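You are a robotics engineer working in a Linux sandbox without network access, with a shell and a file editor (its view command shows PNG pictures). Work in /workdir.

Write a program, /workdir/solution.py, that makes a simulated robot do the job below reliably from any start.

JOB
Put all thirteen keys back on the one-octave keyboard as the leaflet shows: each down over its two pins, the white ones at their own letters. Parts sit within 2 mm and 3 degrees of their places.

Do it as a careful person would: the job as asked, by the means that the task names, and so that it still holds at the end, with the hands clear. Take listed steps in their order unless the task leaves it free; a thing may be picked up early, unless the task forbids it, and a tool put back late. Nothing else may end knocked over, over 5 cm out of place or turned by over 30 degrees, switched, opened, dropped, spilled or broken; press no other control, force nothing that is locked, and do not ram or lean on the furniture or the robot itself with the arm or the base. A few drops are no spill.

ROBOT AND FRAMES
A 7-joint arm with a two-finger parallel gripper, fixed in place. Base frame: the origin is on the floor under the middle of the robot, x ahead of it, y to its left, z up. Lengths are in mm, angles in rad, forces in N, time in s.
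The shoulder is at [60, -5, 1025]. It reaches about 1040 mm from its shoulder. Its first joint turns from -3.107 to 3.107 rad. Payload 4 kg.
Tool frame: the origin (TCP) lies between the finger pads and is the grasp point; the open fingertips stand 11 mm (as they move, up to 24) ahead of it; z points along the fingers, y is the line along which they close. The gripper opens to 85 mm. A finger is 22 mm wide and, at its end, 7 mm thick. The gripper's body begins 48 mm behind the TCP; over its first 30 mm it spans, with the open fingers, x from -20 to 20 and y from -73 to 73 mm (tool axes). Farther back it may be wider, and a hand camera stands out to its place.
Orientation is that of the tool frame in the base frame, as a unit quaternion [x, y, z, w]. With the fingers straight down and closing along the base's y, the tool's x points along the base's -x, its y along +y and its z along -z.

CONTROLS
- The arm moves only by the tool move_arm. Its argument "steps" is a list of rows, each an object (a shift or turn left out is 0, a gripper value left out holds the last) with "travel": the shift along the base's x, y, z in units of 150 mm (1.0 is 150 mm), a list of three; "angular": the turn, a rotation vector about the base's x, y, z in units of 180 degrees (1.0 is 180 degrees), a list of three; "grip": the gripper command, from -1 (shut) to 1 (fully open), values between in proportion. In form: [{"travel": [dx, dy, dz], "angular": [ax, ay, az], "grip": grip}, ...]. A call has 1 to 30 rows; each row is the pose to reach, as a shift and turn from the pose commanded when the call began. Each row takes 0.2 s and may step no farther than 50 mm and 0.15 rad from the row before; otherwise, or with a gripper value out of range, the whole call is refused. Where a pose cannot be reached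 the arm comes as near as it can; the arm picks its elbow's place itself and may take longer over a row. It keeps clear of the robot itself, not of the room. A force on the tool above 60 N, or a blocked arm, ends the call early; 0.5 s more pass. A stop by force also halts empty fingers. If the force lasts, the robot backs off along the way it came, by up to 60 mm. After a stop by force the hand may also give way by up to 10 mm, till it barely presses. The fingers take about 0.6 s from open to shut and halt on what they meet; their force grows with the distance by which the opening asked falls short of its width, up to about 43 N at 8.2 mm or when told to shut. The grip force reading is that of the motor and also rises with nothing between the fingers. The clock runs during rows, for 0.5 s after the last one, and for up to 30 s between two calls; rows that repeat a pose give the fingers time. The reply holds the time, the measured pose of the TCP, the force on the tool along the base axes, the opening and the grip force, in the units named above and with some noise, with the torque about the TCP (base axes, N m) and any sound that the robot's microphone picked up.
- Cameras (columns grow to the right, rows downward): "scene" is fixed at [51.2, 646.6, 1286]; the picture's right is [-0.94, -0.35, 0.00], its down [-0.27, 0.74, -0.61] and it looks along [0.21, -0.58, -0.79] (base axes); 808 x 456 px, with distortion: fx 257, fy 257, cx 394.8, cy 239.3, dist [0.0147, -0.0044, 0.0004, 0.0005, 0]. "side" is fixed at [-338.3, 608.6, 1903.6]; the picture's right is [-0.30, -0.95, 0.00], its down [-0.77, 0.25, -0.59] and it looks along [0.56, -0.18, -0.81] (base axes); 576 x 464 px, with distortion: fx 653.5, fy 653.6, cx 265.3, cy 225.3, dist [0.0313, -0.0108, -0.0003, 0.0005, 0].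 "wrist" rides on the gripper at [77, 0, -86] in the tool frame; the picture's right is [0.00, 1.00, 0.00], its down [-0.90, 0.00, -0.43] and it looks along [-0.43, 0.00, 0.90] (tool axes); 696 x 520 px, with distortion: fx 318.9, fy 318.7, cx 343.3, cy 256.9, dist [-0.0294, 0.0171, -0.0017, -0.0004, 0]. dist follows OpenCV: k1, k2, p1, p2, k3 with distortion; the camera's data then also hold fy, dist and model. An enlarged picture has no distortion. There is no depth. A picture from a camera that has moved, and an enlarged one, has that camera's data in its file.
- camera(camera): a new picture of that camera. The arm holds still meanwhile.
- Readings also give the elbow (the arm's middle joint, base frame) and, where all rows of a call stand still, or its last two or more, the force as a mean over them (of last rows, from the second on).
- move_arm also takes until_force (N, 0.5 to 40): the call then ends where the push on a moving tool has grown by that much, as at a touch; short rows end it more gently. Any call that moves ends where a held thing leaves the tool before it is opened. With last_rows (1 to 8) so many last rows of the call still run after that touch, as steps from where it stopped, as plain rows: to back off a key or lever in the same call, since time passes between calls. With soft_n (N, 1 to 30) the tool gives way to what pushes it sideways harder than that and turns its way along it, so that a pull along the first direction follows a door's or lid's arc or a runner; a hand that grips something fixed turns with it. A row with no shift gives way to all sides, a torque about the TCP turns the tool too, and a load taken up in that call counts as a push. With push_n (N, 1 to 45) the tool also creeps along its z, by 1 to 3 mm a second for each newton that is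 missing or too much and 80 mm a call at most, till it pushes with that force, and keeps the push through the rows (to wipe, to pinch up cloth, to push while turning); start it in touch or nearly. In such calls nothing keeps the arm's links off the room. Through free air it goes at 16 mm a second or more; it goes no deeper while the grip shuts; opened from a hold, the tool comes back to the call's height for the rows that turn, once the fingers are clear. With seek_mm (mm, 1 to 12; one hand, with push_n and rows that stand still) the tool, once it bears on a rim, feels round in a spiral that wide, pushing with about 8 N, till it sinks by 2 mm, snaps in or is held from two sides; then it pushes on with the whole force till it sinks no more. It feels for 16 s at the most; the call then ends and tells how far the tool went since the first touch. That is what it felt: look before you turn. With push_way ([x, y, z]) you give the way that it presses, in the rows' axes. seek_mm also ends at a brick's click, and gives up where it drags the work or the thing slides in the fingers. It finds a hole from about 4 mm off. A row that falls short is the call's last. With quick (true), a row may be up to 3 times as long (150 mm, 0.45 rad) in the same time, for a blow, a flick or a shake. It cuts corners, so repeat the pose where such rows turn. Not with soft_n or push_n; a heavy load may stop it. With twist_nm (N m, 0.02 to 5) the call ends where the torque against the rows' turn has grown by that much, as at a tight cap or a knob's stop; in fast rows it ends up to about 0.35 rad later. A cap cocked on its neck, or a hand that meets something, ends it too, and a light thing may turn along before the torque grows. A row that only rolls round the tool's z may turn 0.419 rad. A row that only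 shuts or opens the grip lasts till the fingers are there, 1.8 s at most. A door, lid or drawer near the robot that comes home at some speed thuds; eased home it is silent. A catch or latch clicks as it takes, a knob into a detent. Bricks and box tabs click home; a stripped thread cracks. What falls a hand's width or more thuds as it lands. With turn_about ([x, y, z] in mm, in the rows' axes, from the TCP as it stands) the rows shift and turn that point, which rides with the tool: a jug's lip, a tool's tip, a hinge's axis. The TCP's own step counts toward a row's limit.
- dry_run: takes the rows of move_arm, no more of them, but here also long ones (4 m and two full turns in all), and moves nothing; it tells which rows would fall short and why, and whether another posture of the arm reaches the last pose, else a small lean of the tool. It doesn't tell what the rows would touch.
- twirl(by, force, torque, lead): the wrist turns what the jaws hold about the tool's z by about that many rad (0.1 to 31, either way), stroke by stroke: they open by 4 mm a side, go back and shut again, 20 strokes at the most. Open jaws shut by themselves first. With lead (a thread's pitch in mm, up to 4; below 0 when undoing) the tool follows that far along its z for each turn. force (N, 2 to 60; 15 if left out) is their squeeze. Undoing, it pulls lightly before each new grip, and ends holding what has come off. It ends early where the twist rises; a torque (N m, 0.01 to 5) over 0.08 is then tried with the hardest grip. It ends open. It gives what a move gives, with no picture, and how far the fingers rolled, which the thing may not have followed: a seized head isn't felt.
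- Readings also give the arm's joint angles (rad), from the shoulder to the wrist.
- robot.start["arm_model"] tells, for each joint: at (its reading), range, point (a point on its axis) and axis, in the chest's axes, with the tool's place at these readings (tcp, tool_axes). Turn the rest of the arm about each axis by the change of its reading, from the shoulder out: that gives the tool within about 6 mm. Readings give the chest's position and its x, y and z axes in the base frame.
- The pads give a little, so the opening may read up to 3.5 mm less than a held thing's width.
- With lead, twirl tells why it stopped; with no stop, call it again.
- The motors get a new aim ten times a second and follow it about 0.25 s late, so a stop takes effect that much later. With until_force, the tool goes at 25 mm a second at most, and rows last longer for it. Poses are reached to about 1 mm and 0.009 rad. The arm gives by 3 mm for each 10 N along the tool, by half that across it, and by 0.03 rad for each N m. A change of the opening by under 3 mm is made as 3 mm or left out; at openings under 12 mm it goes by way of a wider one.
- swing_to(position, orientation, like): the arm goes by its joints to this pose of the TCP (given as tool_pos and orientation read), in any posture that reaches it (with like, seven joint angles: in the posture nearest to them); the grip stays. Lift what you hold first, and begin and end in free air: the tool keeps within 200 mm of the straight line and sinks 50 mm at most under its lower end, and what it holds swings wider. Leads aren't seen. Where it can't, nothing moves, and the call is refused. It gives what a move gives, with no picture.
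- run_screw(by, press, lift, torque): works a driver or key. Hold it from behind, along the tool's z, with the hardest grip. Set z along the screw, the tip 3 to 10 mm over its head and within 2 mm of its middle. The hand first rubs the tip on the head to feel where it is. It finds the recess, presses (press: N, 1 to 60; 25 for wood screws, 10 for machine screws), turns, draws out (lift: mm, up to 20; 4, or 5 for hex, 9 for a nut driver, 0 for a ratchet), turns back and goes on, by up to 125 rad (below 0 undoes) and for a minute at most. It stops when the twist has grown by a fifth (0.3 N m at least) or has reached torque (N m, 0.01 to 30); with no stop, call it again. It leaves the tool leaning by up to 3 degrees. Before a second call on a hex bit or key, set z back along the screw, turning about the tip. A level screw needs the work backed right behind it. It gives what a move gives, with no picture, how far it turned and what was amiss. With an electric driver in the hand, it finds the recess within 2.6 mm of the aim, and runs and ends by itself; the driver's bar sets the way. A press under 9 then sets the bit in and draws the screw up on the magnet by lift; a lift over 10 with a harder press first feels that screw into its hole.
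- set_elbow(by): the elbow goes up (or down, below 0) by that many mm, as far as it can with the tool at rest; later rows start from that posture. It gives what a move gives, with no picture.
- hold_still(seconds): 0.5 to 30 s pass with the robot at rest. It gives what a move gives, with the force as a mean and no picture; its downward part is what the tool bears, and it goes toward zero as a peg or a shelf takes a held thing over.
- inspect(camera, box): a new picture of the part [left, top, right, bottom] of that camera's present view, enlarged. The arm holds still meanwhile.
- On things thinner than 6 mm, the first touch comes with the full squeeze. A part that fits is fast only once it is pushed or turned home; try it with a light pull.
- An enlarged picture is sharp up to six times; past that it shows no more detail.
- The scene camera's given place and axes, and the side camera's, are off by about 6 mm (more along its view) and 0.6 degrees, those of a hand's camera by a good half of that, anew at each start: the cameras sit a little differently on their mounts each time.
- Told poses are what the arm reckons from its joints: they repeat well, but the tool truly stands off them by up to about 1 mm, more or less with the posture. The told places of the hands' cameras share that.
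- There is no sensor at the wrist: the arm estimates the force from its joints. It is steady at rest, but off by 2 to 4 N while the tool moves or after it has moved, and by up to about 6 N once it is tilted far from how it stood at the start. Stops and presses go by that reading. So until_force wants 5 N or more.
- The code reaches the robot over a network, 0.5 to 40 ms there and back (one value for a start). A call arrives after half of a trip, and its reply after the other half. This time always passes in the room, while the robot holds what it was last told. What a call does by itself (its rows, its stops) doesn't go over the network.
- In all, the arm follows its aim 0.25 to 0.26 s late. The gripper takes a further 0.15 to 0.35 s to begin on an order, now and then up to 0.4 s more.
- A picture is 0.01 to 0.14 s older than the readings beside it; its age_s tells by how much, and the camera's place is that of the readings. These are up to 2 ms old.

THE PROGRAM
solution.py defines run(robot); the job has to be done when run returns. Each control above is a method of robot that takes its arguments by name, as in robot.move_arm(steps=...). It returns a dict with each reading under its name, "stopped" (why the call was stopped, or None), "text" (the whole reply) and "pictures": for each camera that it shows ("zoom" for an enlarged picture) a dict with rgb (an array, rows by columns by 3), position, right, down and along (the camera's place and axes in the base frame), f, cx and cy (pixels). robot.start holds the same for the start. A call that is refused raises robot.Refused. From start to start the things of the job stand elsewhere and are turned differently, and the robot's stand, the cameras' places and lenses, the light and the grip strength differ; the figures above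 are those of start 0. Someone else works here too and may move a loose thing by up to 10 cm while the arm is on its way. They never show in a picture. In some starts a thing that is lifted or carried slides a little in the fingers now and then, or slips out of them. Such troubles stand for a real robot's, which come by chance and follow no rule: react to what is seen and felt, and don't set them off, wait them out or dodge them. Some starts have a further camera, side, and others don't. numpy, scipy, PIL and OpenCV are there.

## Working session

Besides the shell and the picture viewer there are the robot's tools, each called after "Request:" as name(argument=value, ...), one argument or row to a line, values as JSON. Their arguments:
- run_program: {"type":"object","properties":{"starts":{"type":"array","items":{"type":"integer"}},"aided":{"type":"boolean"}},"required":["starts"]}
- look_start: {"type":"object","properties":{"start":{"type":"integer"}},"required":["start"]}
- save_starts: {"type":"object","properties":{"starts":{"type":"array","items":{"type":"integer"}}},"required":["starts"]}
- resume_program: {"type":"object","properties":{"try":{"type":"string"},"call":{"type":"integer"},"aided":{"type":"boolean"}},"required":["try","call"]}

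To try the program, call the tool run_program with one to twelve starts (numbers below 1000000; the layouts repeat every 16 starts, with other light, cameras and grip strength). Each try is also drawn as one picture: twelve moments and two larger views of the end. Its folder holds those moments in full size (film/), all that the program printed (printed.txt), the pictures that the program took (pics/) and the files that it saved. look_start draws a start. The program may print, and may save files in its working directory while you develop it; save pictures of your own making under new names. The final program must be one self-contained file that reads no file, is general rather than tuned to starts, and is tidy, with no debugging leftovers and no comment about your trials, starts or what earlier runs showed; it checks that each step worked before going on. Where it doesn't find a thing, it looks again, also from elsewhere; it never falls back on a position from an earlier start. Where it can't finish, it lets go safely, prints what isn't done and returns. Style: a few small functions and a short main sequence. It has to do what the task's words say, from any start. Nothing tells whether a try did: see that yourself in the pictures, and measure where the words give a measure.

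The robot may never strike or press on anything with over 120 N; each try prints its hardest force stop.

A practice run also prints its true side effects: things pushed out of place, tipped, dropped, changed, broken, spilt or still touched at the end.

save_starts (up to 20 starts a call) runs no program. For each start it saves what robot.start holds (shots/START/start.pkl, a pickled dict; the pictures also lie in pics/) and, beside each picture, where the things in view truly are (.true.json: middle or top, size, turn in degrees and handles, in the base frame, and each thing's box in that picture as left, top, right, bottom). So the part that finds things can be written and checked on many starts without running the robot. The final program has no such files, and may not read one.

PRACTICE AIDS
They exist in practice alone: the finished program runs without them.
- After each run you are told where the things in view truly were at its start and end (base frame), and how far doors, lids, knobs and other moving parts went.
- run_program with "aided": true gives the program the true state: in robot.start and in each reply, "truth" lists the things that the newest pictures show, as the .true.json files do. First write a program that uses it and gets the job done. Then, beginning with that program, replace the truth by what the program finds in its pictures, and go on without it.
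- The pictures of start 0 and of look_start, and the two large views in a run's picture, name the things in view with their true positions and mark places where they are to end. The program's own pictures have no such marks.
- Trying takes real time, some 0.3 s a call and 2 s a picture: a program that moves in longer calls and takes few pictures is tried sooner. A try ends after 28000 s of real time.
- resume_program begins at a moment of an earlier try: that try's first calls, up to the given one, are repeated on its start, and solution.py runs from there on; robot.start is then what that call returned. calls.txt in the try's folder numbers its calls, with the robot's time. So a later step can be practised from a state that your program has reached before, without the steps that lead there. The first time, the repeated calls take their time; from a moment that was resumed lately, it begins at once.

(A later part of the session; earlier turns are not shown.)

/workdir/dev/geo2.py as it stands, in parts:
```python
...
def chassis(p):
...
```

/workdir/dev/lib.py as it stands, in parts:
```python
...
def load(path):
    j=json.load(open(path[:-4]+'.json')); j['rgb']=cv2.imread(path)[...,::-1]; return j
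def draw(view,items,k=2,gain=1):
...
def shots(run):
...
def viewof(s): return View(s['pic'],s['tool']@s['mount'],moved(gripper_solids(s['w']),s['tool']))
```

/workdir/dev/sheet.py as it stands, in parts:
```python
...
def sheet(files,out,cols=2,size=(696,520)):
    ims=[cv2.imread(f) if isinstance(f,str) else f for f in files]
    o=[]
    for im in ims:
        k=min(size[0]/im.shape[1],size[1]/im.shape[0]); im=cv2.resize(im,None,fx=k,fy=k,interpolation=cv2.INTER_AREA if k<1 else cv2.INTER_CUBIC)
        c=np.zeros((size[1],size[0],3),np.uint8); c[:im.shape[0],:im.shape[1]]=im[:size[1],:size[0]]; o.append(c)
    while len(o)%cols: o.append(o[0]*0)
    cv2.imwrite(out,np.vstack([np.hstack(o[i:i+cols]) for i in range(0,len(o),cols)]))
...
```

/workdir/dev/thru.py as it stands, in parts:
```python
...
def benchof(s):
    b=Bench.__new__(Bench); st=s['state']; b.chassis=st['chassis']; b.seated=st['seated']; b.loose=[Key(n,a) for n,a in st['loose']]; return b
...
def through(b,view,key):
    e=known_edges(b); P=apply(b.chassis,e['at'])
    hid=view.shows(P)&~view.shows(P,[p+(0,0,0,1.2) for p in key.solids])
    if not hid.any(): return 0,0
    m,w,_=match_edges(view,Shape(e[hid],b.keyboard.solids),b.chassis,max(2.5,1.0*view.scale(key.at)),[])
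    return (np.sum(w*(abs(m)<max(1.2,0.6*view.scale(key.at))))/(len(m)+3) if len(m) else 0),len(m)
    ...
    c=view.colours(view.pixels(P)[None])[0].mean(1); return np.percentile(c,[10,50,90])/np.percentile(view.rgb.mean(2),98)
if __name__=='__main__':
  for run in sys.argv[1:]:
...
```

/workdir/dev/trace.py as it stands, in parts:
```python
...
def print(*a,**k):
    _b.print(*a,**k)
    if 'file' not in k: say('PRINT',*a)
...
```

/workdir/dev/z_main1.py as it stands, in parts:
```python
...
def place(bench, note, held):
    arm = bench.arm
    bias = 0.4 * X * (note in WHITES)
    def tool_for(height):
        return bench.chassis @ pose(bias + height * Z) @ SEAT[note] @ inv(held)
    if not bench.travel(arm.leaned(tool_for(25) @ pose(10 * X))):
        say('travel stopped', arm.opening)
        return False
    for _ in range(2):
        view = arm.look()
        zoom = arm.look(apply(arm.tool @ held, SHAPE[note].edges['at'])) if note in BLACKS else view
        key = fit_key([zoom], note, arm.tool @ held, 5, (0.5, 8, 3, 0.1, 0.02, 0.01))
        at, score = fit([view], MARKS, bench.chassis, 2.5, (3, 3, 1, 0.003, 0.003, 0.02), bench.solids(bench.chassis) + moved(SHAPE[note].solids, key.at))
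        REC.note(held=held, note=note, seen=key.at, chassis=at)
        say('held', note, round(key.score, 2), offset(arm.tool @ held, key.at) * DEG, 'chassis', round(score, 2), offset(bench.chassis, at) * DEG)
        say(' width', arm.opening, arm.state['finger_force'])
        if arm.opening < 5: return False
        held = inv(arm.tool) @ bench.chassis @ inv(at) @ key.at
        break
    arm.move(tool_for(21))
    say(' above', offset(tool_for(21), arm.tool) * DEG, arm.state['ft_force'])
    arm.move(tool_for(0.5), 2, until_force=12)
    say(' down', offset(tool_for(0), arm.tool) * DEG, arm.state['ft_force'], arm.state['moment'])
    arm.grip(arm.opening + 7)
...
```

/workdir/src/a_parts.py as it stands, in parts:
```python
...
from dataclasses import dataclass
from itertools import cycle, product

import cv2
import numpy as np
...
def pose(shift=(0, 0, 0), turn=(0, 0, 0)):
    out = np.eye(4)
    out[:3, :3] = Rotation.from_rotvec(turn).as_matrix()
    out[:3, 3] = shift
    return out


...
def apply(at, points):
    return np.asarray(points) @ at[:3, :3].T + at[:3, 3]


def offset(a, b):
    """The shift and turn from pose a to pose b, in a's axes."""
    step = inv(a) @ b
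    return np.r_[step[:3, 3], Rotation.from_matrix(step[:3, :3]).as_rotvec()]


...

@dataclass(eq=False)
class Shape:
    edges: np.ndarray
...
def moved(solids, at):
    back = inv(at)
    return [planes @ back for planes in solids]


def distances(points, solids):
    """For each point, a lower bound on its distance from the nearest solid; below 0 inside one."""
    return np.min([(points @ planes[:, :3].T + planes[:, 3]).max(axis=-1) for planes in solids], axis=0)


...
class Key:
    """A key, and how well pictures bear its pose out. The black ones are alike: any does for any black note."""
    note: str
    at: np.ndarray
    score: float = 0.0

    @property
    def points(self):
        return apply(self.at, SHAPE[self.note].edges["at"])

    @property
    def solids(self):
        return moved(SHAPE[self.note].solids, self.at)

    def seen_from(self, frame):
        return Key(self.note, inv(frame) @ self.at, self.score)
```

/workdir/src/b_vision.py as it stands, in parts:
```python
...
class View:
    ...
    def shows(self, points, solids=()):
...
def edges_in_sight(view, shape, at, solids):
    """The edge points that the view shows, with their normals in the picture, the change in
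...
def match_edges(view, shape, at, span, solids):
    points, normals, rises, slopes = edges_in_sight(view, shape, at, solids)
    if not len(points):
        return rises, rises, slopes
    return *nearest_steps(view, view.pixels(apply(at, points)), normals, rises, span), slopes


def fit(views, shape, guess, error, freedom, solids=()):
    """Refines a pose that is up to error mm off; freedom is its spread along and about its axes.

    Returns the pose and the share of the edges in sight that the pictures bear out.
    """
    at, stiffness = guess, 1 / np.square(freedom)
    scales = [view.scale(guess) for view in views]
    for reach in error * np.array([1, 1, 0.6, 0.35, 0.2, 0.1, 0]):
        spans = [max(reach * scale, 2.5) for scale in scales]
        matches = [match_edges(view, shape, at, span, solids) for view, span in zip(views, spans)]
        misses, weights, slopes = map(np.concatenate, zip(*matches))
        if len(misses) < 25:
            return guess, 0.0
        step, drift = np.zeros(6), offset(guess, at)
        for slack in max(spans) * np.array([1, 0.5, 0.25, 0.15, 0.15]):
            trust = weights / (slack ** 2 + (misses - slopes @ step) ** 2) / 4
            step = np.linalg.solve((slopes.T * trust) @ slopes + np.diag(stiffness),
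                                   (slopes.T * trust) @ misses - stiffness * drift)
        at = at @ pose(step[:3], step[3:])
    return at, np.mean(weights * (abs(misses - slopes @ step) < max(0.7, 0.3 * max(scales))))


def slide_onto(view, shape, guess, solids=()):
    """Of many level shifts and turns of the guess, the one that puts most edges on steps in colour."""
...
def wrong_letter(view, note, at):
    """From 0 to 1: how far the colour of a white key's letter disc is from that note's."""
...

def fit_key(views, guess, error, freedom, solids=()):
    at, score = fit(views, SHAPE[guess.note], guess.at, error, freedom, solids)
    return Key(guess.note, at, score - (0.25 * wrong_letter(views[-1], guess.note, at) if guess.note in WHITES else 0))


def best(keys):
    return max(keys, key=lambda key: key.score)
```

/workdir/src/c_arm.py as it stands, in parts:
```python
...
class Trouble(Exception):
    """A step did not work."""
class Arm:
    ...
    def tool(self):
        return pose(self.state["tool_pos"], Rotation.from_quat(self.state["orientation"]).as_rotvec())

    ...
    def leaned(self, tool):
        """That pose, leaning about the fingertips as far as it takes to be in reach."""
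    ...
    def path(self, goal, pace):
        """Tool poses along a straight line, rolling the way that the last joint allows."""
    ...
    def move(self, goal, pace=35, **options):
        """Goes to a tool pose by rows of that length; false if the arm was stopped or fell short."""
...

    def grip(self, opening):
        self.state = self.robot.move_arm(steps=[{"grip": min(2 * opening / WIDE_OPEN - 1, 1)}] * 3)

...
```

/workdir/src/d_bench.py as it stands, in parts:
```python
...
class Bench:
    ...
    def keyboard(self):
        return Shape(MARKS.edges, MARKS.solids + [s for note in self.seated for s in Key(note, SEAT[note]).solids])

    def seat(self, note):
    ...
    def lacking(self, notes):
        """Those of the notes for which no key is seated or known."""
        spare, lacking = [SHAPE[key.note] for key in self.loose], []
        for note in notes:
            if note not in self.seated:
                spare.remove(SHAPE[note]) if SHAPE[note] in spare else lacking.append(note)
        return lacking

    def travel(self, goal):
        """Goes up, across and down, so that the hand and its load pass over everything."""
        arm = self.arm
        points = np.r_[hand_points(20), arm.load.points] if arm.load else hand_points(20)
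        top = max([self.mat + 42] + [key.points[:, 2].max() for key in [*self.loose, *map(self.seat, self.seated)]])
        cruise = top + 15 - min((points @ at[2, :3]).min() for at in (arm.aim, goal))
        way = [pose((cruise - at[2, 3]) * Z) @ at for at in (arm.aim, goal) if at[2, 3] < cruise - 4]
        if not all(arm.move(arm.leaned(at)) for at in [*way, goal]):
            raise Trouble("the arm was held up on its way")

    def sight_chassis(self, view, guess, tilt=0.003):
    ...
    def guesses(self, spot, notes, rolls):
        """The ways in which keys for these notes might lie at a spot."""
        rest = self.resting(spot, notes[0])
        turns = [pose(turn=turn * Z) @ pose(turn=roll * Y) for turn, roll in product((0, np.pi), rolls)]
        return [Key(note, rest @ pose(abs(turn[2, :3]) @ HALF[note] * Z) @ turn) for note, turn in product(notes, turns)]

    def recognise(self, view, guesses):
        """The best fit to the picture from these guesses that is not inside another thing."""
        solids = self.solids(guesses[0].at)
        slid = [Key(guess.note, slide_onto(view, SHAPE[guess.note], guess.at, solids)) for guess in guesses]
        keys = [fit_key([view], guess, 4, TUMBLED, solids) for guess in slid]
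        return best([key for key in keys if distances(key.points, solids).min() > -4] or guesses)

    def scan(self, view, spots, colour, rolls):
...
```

```bash
cd /workdir; mkdir -p old/v3; cp src/*.py old/v3/; python3 - <<'E'
import re
def sub(path, old, new):
    s=open(path).read(); assert s.count(old)==1,(path,old,s.count(old)); open(path,'w').write(s.replace(old,new))
A,B,C,D,E=[f'src/{n}.py' for n in ('a_parts','b_vision','c_arm','d_bench','e_job')]
sub(A,'''    """A key, and how well pictures bear its pose out. The black ones are alike: any does for any black note."""
    note: str
    at: np.ndarray
    score: float = 0.0
''','''    """A key, and how well its last picture bears its pose out. Any black key does for any black note."""
    note: str
    at: np.ndarray
    score: float = 0.0
    view: object = None
''')
sub(A,'''@dataclass(eq=False)
class Key:''','''def keyboard_shape(notes):
    """The chassis' marks together with the keys of those notes, in their seats."""
    edges, solids = [MARKS.edges], list(MARKS.solids)
    for note in notes:
        edges.append(SHAPE[note].edges.copy())
        edges[-1]["at"] += SEAT[note][:3, 3]
        solids += moved(SHAPE[note].solids, SEAT[note])
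    return Shape(np.concatenate(edges), solids)


@dataclass(eq=False)
class Key:''')
sub(B,'''    Returns the pose and the share of the edges in sight that the pictures bear out.
''','''    Returns the pose and the share of the edges in sight that most of the pictures bear out.
''')
sub(B,'''        if len(misses) < 25:
            return guess, 0.0
''','''        counts = [len(match[0]) for match in matches]
        if min(counts) < 25:
            return guess, 0.0
''')
sub(B,'''    return at, np.mean(weights * (abs(misses - slopes @ step) < max(0.7, 0.3 * max(scales))))
''','''    support = weights * (abs(misses - slopes @ step) < max(0.7, 0.3 * max(scales)))
    return at, median_low(part.mean() for part in np.split(support, np.cumsum(counts)[:-1]))
''')
sub(A,'''from itertools import cycle, product
''','''from itertools import cycle, product
from statistics import median_low
''')
sub(B,'''def fit_key(views, guess, error, freedom, solids=()):
    at, score = fit(views, SHAPE[guess.note], guess.at, error, freedom, solids)
    return Key(guess.note, at, score - (0.25 * wrong_letter(views[-1], guess.note, at) if guess.note in WHITES else 0))
''','''def seen_through(key, shape, at):
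    """The share of a shape's edges that a key ought to hide, but that its picture shows all the same."""
    view, points, scale = key.view, apply(at, shape.edges["at"]), key.view.scale(key.at)
    behind = view.shows(points) & ~view.shows(points, [planes + (0, 0, 0, 1.2) for planes in key.solids])
    misses, weights, _ = match_edges(view, Shape(shape.edges[behind], shape.solids), at, max(scale, 2.5), [])
    return np.sum(weights * (abs(misses) < max(0.6 * scale, 0.7))) / (len(misses) + 3)


def fit_key(views, guess, error, freedom, solids=()):
    at, score = fit(views, SHAPE[guess.note], guess.at, error, freedom, solids)
    if guess.note in WHITES:
        score -= 0.25 * wrong_letter(views[-1], guess.note, at)
    return Key(guess.note, at, score, views[-1])
''')
sub(C,'''    def grip(self, opening):''','''    def unwind(self):
        """Swings back into the posture in which the arm began, high over the bench."""
        start = self.robot.start
        perch = start["tool_pos"] + 120 * Z
        self.move(self.leaned(pose(max(perch[2] - 150 - self.aim[2, 3], 0) * Z) @ self.aim))
        self.move(pose(perch - self.aim[:3, 3]) @ self.aim)
        if norm(self.tool[:3, 3] - perch) < 80:
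            with suppress(self.robot.Refused):
                self.state = self.robot.swing_to(position=perch.tolist(), orientation=start["orientation"],
                                                 like=start["joint angles"])
                self.aim, self.readings = self.tool, 0

    def grip(self, opening):''')
sub(C,'''    @property
    def load_solids(self):''','''    @property
    def wrist_flipped(self):
        return self.state["joint angles"][5] * self.robot.start["joint angles"][5] < 0

    @property
    def load_solids(self):''')
sub(D,'''        return Shape(MARKS.edges, MARKS.solids + [s for note in self.seated for s in Key(note, SEAT[note]).solids])
''','''        return Shape(MARKS.edges, keyboard_shape(self.seated).solids)
''')
sub(D,'''        for note in notes:
            if note not in self.seated:
                spare.remove(SHAPE[note]) if SHAPE[note] in spare else lacking.append(note)
''','''        for note in (note for note in notes if note not in self.seated):
            if SHAPE[note] in spare:
                spare.remove(SHAPE[note])
            else:
                lacking.append(note)
''')
sub(D,'''        cruise = top + 15 - min((points @ at[2, :3]).min() for at in (arm.aim, goal))
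        way = [pose((cruise - at[2, 3]) * Z) @ at for at in (arm.aim, goal) if at[2, 3] < cruise - 4]
        if not all(arm.move(arm.leaned(at)) for at in [*way, goal]):
            raise Trouble("the arm was held up on its way")
''','''        for _ in range(2):
            cruise = top + 15 - min((points @ at[2, :3]).min() for at in (arm.aim, goal))
            way = [pose((cruise - at[2, 3]) * Z) @ at for at in (arm.aim, goal) if at[2, 3] < cruise - 4]
            if all(arm.move(arm.leaned(at)) for at in [*way, goal]):
                return
            arm.unwind()
        raise Trouble("the arm was held up on its way")
''')
sub(D,'''    def recognise(self, view, guesses):
        """The best fit to the picture from these guesses that is not inside another thing."""
        solids = self.solids(guesses[0].at)
        slid = [Key(guess.note, slide_onto(view, SHAPE[guess.note], guess.at, solids)) for guess in guesses]
        keys = [fit_key([view], guess, 4, TUMBLED, solids) for guess in slid]
        return best([key for key in keys if distances(key.points, solids).min() > -4] or guesses)
''','''    def measure(self, views, guess, solids):
        """Fits a loose key to pictures. It can neither lie inside another thing nor let the keyboard show through."""
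        key = fit_key(views, guess, 4, TUMBLED, solids)
        key.score -= max(2 * seen_through(key, keyboard_shape(self.seated), self.chassis) - 0.2, 0)
        key.score -= distances(key.points, solids).min() < -4
        return key

    def recognise(self, view, guesses):
        """The best fit to the picture from these rough guesses."""
        solids = self.solids(guesses[0].at)
        slid = [Key(guess.note, slide_onto(view, SHAPE[guess.note], guess.at, solids)) for guess in guesses]
        return best(self.measure([view], guess, solids) for guess in slid)
''')
E
cd dev; cat > onkb.py <<'E'
from thru import *
# replay recognise on zooms near the keyboard
for run,lo,hi in (('010_start122',329,560),):
    for s in shots(run):
        if lo<=s['call']<=hi and 'guess' in s and s['note'] in BLACKS:
            b=benchof(s); v=viewof(s); T=s['truth']; T=T['things'] if isinstance(T,dict) else T
            T=[t for t in T if t['name'].startswith('black') and norm(np.array(t['centre'][:2])-b.chassis[:2,3])<120]
            if norm(offset(b.chassis,s['guess'])[:2])>130: continue
            t0=time.time()
            key=b.recognise(v,b.guesses(s['guess'],['A#'],np.arange(8)*np.pi/4))
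            d=[np.array(t['centre'])-key.at[:3,3] for t in T]; g=[norm((np.array(t['centre'])-s['guess'][:3,3])[:2]).round() for t in T]
            print(s['call'],round(key.score,2),d,g,round(time.time()-t0,1))
E
python3 onkb.py | sed 's/array//;s/np.float64//' | head -70
```

```text
330 0.28 [([-3.23, -1.24, -3.07])] [(3.0)] 0.7
332 0.02 [([13.49, 16.46, -1.96])] [(20.0)] 0.8
336 -0.62 [([-23.69,   3.73,  -8.31])] [(20.0)] 0.8
338 -0.52 [([-12.11,   1.25,  -4.65])] [(28.0)] 0.7
347 0.48 [([ 0.12, -1.72, -3.93])] [(12.0)] 0.7
348 0.07 [([  9.61,  15.76, -10.71])] [(33.0)] 0.7
355 0.22 [([-9.33, 10.75, -1.09])] [(24.0)] 0.6
356 0.53 [([-39.68,  42.66,   7.13])] [(57.0)] 0.6
358 -0.74 [([-50.76,  42.86, -13.19])] [(58.0)] 0.8
364 -0.35 [([-7.95,  5.47, -0.74])] [(20.0)] 0.7
369 -0.05 [([-42.92,  44.77,   1.31])] [(62.0)] 0.6
370 -0.26 [([-57.46,  64.26,  -3.43])] [(106.0)] 0.6
371 0.22 [([-2.22,  2.07,  3.34])] [(3.0)] 0.6
372 0.25 [([65.48, 88.59, 32.26])] [(110.0)] 0.4
374 0.38 [([-72.5 , -50.72,  31.92])] [(90.0)] 0.3
378 -0.84 [([-66.48,  59.57,  -9.65])] [(85.0)] 0.7
380 -0.87 [([-69.16,  63.56,   4.98])] [(89.0)] 0.7
382 -0.72 [([-73.46,  55.58,  -7.61])] [(91.0)] 0.7
392 0.14 [([-3.31, -1.03, -5.17])] [(19.0)] 0.7
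394 -0.3 [([-17.69,  -8.11,  -7.26])] [(23.0)] 0.8
396 -0.08 [([-1.55,  4.26, -3.79])] [(20.0)] 0.7
398 -0.01 [([-0.88,  8.38,  4.18])] [(24.0)] 0.7
407 0.19 [([-3.89,  0.09, -6.39])] [(19.0)] 0.7
409 -0.28 [([-10.89,   3.89,   0.78])] [(24.0)] 0.7
411 -0.15 [([-4.41,  7.33, -5.62])] [(22.0)] 0.7
413 -0.51 [([ -6.6 ,  23.99, -16.22])] [(23.0)] 0.7
422 -0.23 [([-9.17,  8.98,  1.58])] [(19.0)] 0.7
424 -0.13 [([-9.25,  9.62,  6.46])] [(24.0)] 0.7
426 -0.67 [([-20.93,  10.61,  -3.71])] [(30.0)] 0.8
428 -0.65 [([-22.3 ,  10.14,  -3.69])] [(30.0)] 0.7
437 0.59 [([  5.35, -11.1 ,   2.03])] [(12.0)] 0.7
443 -0.47 [([-104.46,   61.24,  -11.97])] [(121.0)] 0.7
444 -0.28 [([-80.44,  81.92,  -9.18])] [(98.0)] 0.7
445 -0.7 [([-33.86,  35.93,  -8.04])] [(49.0)] 0.7
446 0.64 [([  1.47,  -0.48, -15.44])] [(7.0)] 0.7
447 0.28 [([-18.77, -31.07, -13.18])] [(36.0)] 0.7
462 -1.04 [([-38.48,  42.74,  -0.61])] [(62.0)] 0.7
463 -0.73 [([-57.9 ,  67.74,  -4.83])] [(102.0)] 0.6
467 0.61 [([ 0.41, -0.55,  1.39])] [(15.0)] 0.8
474 -0.08 [([-44.42,  36.84, -18.14])] [(58.0)] 0.7
475 0.83 [([0.14, 0.19, 0.86])] [(1.0)] 0.7
477 0.51 [([ 1.63, -3.24, -1.33])] [(0.0)] 0.7
479 0.33 [([-0.19, -6.53, -4.7 ])] [(4.0)] 0.7
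485 0.65 [([ -0.31,  -4.44, -10.8 ])] [(13.0)] 0.7
489 0.59 [([ -0.56,  -3.7 , -10.87])] [(2.0)] 0.6
491 0.61 [([ 0.11, -4.79, -9.86])] [(4.0)] 0.6
501 -0.04 [([-3.96,  2.86, -4.74])] [(13.0)] 0.6
502 -0.38 [([-97.9 ,  39.32, -10.52])] [(121.0)] 0.6
509 -1.0 [([-52.22,  54.42,  -3.8 ])] [(62.0)] 0.7
510 0.39 [([ 6.27, -6.71, -7.76])] [(15.0)] 0.6
511 -1.28 [([ 35.3 ,  81.76, -11.41])] [(91.0)] 0.7
512 -0.75 [([-73.16,  76.82, -15.68])] [(96.0)] 0.7
513 -0.82 [([-108.55,   69.55,   -4.97])] [(130.0)] 0.7
514 0.68 [([ 33.91, -34.92,  12.44])] [(53.0)] 0.6
520 -0.2 [([-67.23,  89.96, -18.99])] [(106.0)] 0.7
522 -0.5 [([-68.5 ,  89.76, -15.51])] [(114.0)] 0.6
524 -0.78 [([-53.73, 102.25, -24.8 ])] [(117.0)] 0.7
534 0.41 [([ 1.38, -4.79, -7.21])] [(6.0)] 0.7
539 0.22 [([-77.58,  78.98,  -5.03])] [(110.0)] 0.6
540 0.92 [([ 0.37,  0.44, -0.14])] [(0.0)] 0.6
542 0.39 [([-0.3 , -5.67, -5.16])] [(1.0)] 0.7
544 0.32 [([ 2.52, -7.6 , -1.77])] [(6.0)] 0.6
554 0.9 [([-0.17, -1.  , -0.67])] [(2.0)] 0.7
556 0.67 [([-2.02, -2.34, -1.08])] [(1.0)] 0.6
```

```bash
cd /workdir/dev; cat > onkb2.py <<'E'
from thru import *
S={s['call']:s for s in shots('010_start122')}; ims=[]; rng=np.random.default_rng(0)
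for c in (330,336,371,477,542,485):
    s=S[c]; b=benchof(s); v=viewof(s); T=s['truth']; T=T['things'] if isinstance(T,dict) else T
    t=[t for t in T if t['name'].startswith('black') and norm(np.array(t['centre'][:2])-b.chassis[:2,3])<120][0]
    key=b.recognise(v,b.guesses(s['guess'],['A#'],np.arange(8)*np.pi/4))
    ks=[]
    for i in range(300):
        g=pose(t['centre'],(np.radians(-45)+rng.choice([0,np.pi]))*Z)@pose(turn=rng.normal(0,.06,3))@pose(turn=rng.uniform(-2,2)*Y)
        ks.append(b.measure([v],Key('A#',g),b.solids(g)))
    k=best(ks); print(c,t['tilt'],t['yaw'],round(key.score,2),round(k.score,2),k.at[:3,3]-t['centre'],k.at[2,:3],seen_through(k,keyboard_shape(b.seated),b.chassis))
    v.rgb=255*(v.rgb/255)**0.6
    ims+=[draw(v,[(BLACK_KEY,key.at)],1),draw(v,[(BLACK_KEY,k.at)],1)]
sheet(ims,'/workdir/pics/s.png',4,(500,373))
E
python3 onkb2.py
```

```text
330 27 -45.0 0.28 0.56 [0.12 1.55 3.92] [-0.5   0.12  0.86] 0.19930874
336 27 -45.0 -0.62 0.72 [-0.32  0.87  1.08] [-0.44  0.08  0.9 ] 0.17455135
371 28 -45.0 0.22 0.73 [ 0.13 -0.34 -0.22] [-0.39  0.07  0.92] 0.12778836
477 90 -15.0 0.51 0.84 [0.06 0.68 0.91] [-1.    0.02 -0.01] 0.043381616
542 90 97.0 0.39 0.8 [0.21 0.22 0.65] [-1.    0.01  0.01] 0.08591193
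485 90 -15.0 0.65 0.78 [0.15 0.67 0.69] [-1.   -0.01  0.  ] 0.021226015
```

View /workdir/pics/s.png

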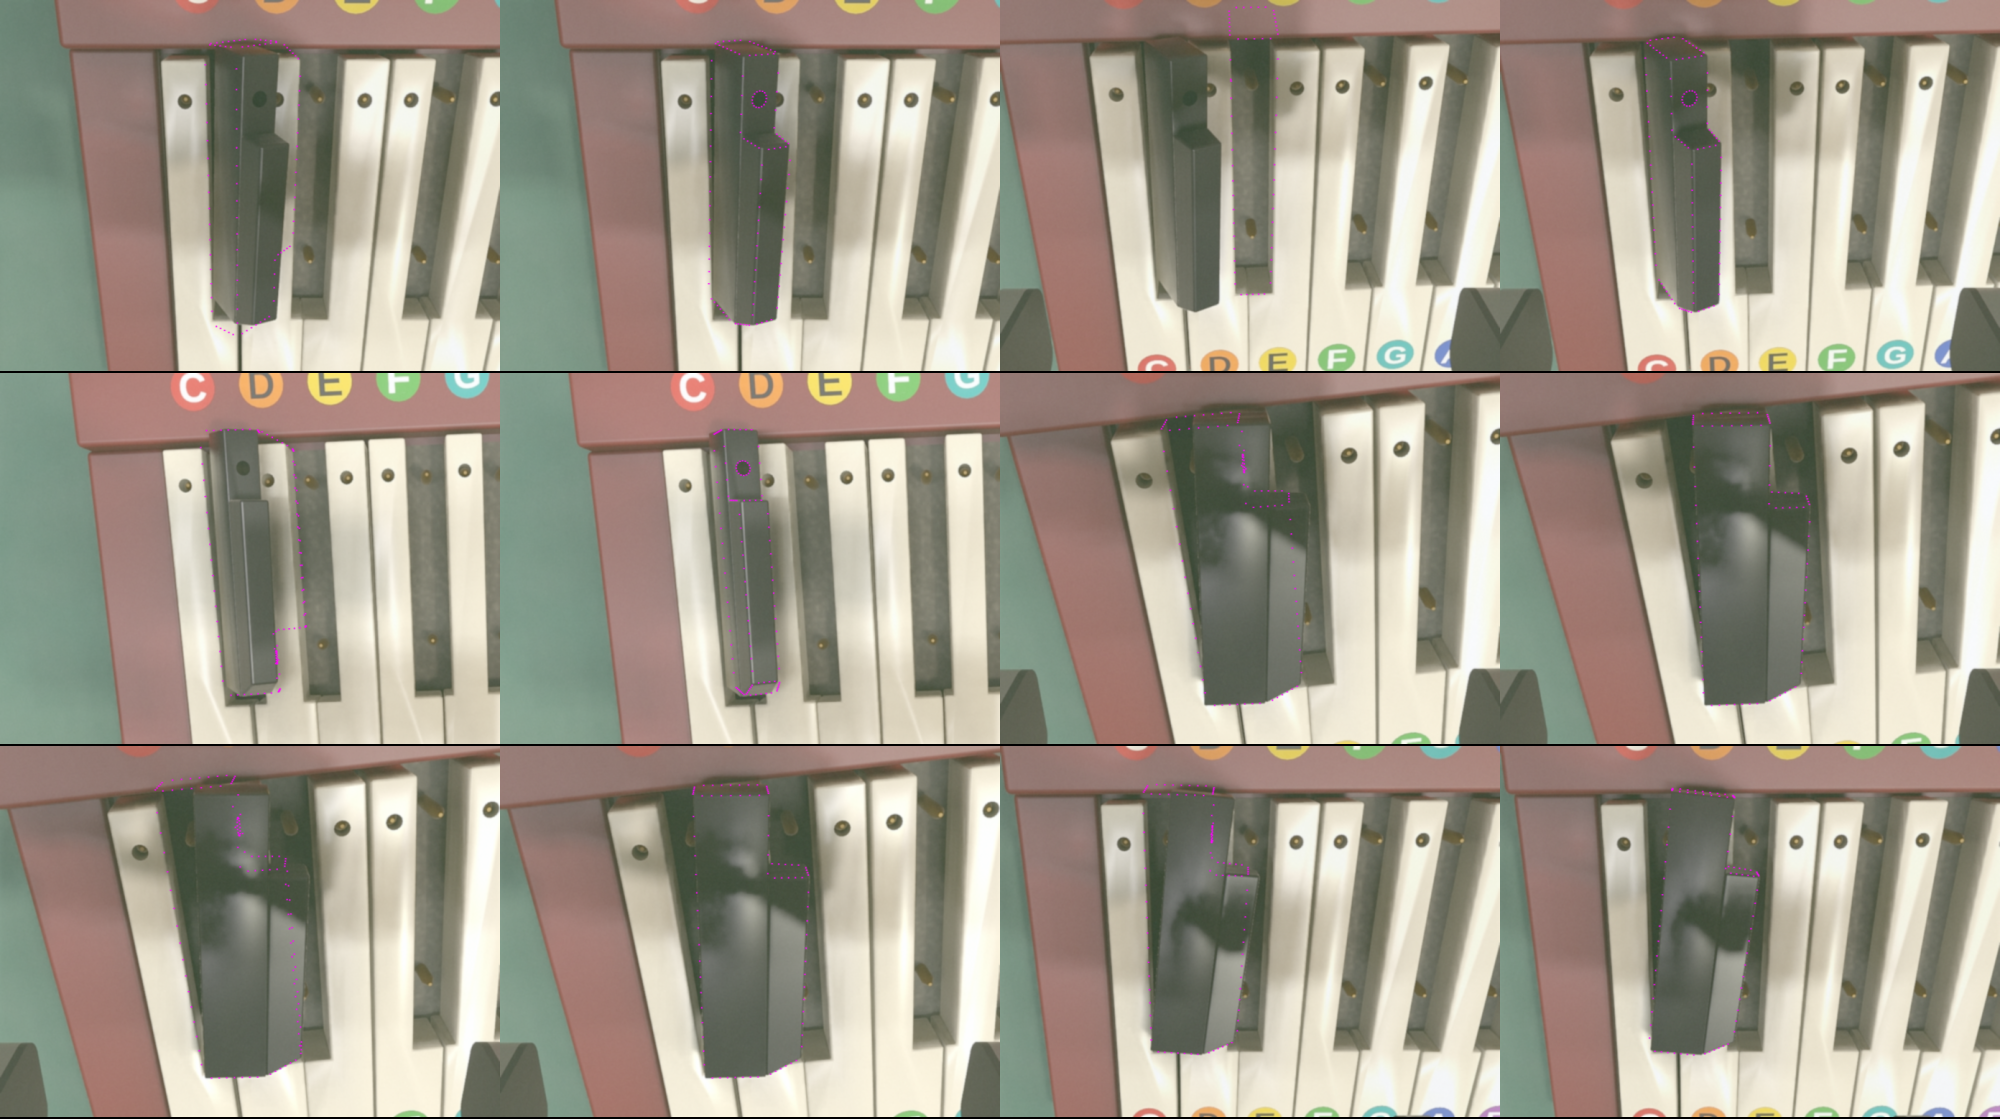

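```bash
cd /workdir/dev; nproc; cat > onkb3.py <<'E'
from thru import *
from multiprocessing import Pool
import os
cv2.setNumThreads(1)
def measure(b,views,guess,solids,error,kb):
    key = fit_key(views, guess, error, TUMBLED, solids)
    key.score -= max(1.5 * (seen_through(key, kb, b.chassis) - 0.15), 0)
    key.score -= 0.1*max(-3-distances(key.points, solids).min(),0)
    return key
def hunt(b,view,guesses):
    solids=b.solids(guesses[0].at); kb=keyboard_shape(b.seated); rng=np.random.default_rng(0)
    keys=[best([measure(b,[view],Key(g.note,at),solids,e,kb) for at,e in ((g.at,2),(slide_onto(view,SHAPE[g.note],g.at,solids),4))]) for g in guesses]
    for count,tries in ((16,5),(8,10),(4,20),(2,30)):
        keys=sorted(keys,key=lambda k:-k.score)[:count]
        if keys[0].score>0.85: break
        for _ in range(tries):
            keys=[best([k,measure(b,[view],Key(k.note,k.at@pose(*np.split(rng.normal(0,(4,4,4,.06,.35,.06)),2))),solids,2,kb)]) for k in keys]
    return best(keys)
def job(s):
    b=benchof(s); v=viewof(s); T=s['truth']; T=T['things'] if isinstance(T,dict) else T
    T=[t for t in T if t['name'].startswith('black')]
    t0=time.process_time()
    key=hunt(b,v,b.guesses(s['guess'],['A#'],np.arange(8)*np.pi/4))
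    d=min([norm(np.array(t['centre'])-key.at[:3,3]) for t in T]+[99]); g=min([norm((np.array(t['centre'])-s['guess'][:3,3])[:2]) for t in T]+[99])
    n=len(edges_in_sight(v,BLACK_KEY,key.at,b.solids(key.at))[0])
    return g,f"{s['call']} guess {g:.0f} -> err {d:.0f} score {key.score:.2f} n {n} {time.process_time()-t0:.0f}s"
if not os.path.exists('kb122.pkl'):
    S=[s for s in shots('010_start122') if 329<=s['call']<=700 and 'guess' in s and s['note'] in BLACKS and norm(offset(s['state']['chassis'],s['guess'])[:2])<130]
    pickle.dump(S,open('kb122.pkl','wb'))
S=pickle.load(open('kb122.pkl','rb'))
if __name__=='__main__':
  with Pool(os.cpu_count()) as p: R=sorted(p.map(job,S))
  for a,b_ in zip(R[:len(R)//2+1],R[len(R)//2+1:]+[(0,'')]*2): print(a[1].ljust(55),b_[1])
E
time OMP_NUM_THREADS=1 OPENBLAS_NUM_THREADS=1 python3 onkb3.py
```

```text
2
477 guess 0 -> err 1 score 0.83 n 70 10s                447 guess 36 -> err 41 score 0.50 n 46 10s
540 guess 0 -> err 1 score 0.94 n 88 1s                 445 guess 49 -> err 54 score 0.83 n 35 10s
542 guess 1 -> err 1 score 0.80 n 70 10s                514 guess 53 -> err 50 score 0.76 n 56 8s
556 guess 1 -> err 1 score 0.89 n 70 1s                 356 guess 57 -> err 59 score 0.65 n 42 10s
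475 guess 1 -> err 1 score 0.85 n 83 8s                 474 guess 58 -> err 59 score 0.35 n 45 10s
554 guess 2 -> err 1 score 0.90 n 63 1s                 358 guess 58 -> err 66 score -0.25 n 42 10s
489 guess 2 -> err 1 score 0.90 n 63 6s                 369 guess 62 -> err 58 score 0.41 n 31 10s
371 guess 3 -> err 1 score 0.74 n 89 9s                 509 guess 62 -> err 71 score -0.28 n 65 10s
330 guess 3 -> err 7 score 0.45 n 70 10s                462 guess 62 -> err 69 score 0.82 n 33 10s
491 guess 4 -> err 2 score 0.84 n 62 10s                378 guess 85 -> err 99 score 0.13 n 37 10s
479 guess 4 -> err 2 score 0.85 n 69 6s                 380 guess 89 -> err 99 score 0.20 n 44 10s
544 guess 6 -> err 5 score 0.71 n 62 10s                374 guess 90 -> err 91 score 0.52 n 58 8s
534 guess 6 -> err 2 score 0.68 n 58 10s                511 guess 91 -> err 99 score 0.38 n 42 10s
446 guess 7 -> err 0 score 0.84 n 58 10s                382 guess 91 -> err 99 score 0.16 n 47 10s
437 guess 12 -> err 2 score 0.76 n 62 9s                512 guess 96 -> err 99 score 0.19 n 42 10s
347 guess 12 -> err 53 score 0.67 n 43 10s              444 guess 98 -> err 99 score 0.32 n 68 10s
485 guess 13 -> err 2 score 0.81 n 58 10s               370 guess 99 -> err 99 score 0.70 n 42 9s
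501 guess 13 -> err 1 score 0.76 n 63 10s               372 guess 99 -> err 99 score 0.39 n 46 8s
510 guess 15 -> err 2 score 0.78 n 74 9s                443 guess 99 -> err 99 score 0.43 n 42 9s
467 guess 15 -> err 2 score 0.68 n 58 10s               463 guess 99 -> err 99 score 0.09 n 37 10s
392 guess 19 -> err 6 score 0.58 n 119 10s              502 guess 99 -> err 99 score 0.34 n 75 10s
407 guess 19 -> err 4 score 0.59 n 117 10s              513 guess 99 -> err 99 score 0.32 n 47 9s
422 guess 19 -> err 9 score 0.54 n 56 10s               520 guess 99 -> err 99 score 0.26 n 34 10s
336 guess 20 -> err 26 score 0.52 n 47 10s              522 guess 99 -> err 99 score -0.08 n 62 9s
396 guess 20 -> err 1 score 0.88 n 111 8s               524 guess 99 -> err 99 score 0.40 n 35 9s
332 guess 20 -> err 20 score 0.50 n 36 9s               539 guess 99 -> err 99 score 0.63 n 46 9s
364 guess 20 -> err 37 score 0.84 n 34 10s              620 guess 99 -> err 99 score 0.44 n 50 7s
411 guess 22 -> err 1 score 0.84 n 112 10s              621 guess 99 -> err 99 score 0.25 n 61 10s
413 guess 23 -> err 69 score 0.79 n 25 10s              672 guess 99 -> err 99 score 0.50 n 91 10s
394 guess 23 -> err 1 score 0.78 n 94 10s               673 guess 99 -> err 99 score 0.57 n 58 9s
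409 guess 24 -> err 10 score 0.62 n 70 10s              674 guess 99 -> err 99 score 0.70 n 59 9s
424 guess 24 -> err 33 score 0.62 n 30 10s              675 guess 99 -> err 99 score -0.03 n 58 10s
398 guess 24 -> err 45 score 0.40 n 55 10s              676 guess 99 -> err 99 score 0.39 n 70 9s
355 guess 24 -> err 46 score 0.48 n 58 10s              687 guess 99 -> err 99 score 0.86 n 42 1s
338 guess 28 -> err 25 score 0.57 n 61 10s              689 guess 99 -> err 99 score 0.13 n 35 10s
428 guess 30 -> err 4 score 0.68 n 117 10s              691 guess 99 -> err 99 score 0.10 n 42 9s
426 guess 30 -> err 13 score 0.52 n 61 10s              693 guess 99 -> err 99 score 0.45 n 92 10s
348 guess 33 -> err 25 score 0.54 n 47 10s              
real	6m30.744s
user	11m20.815s
sys	0m1.305s
```

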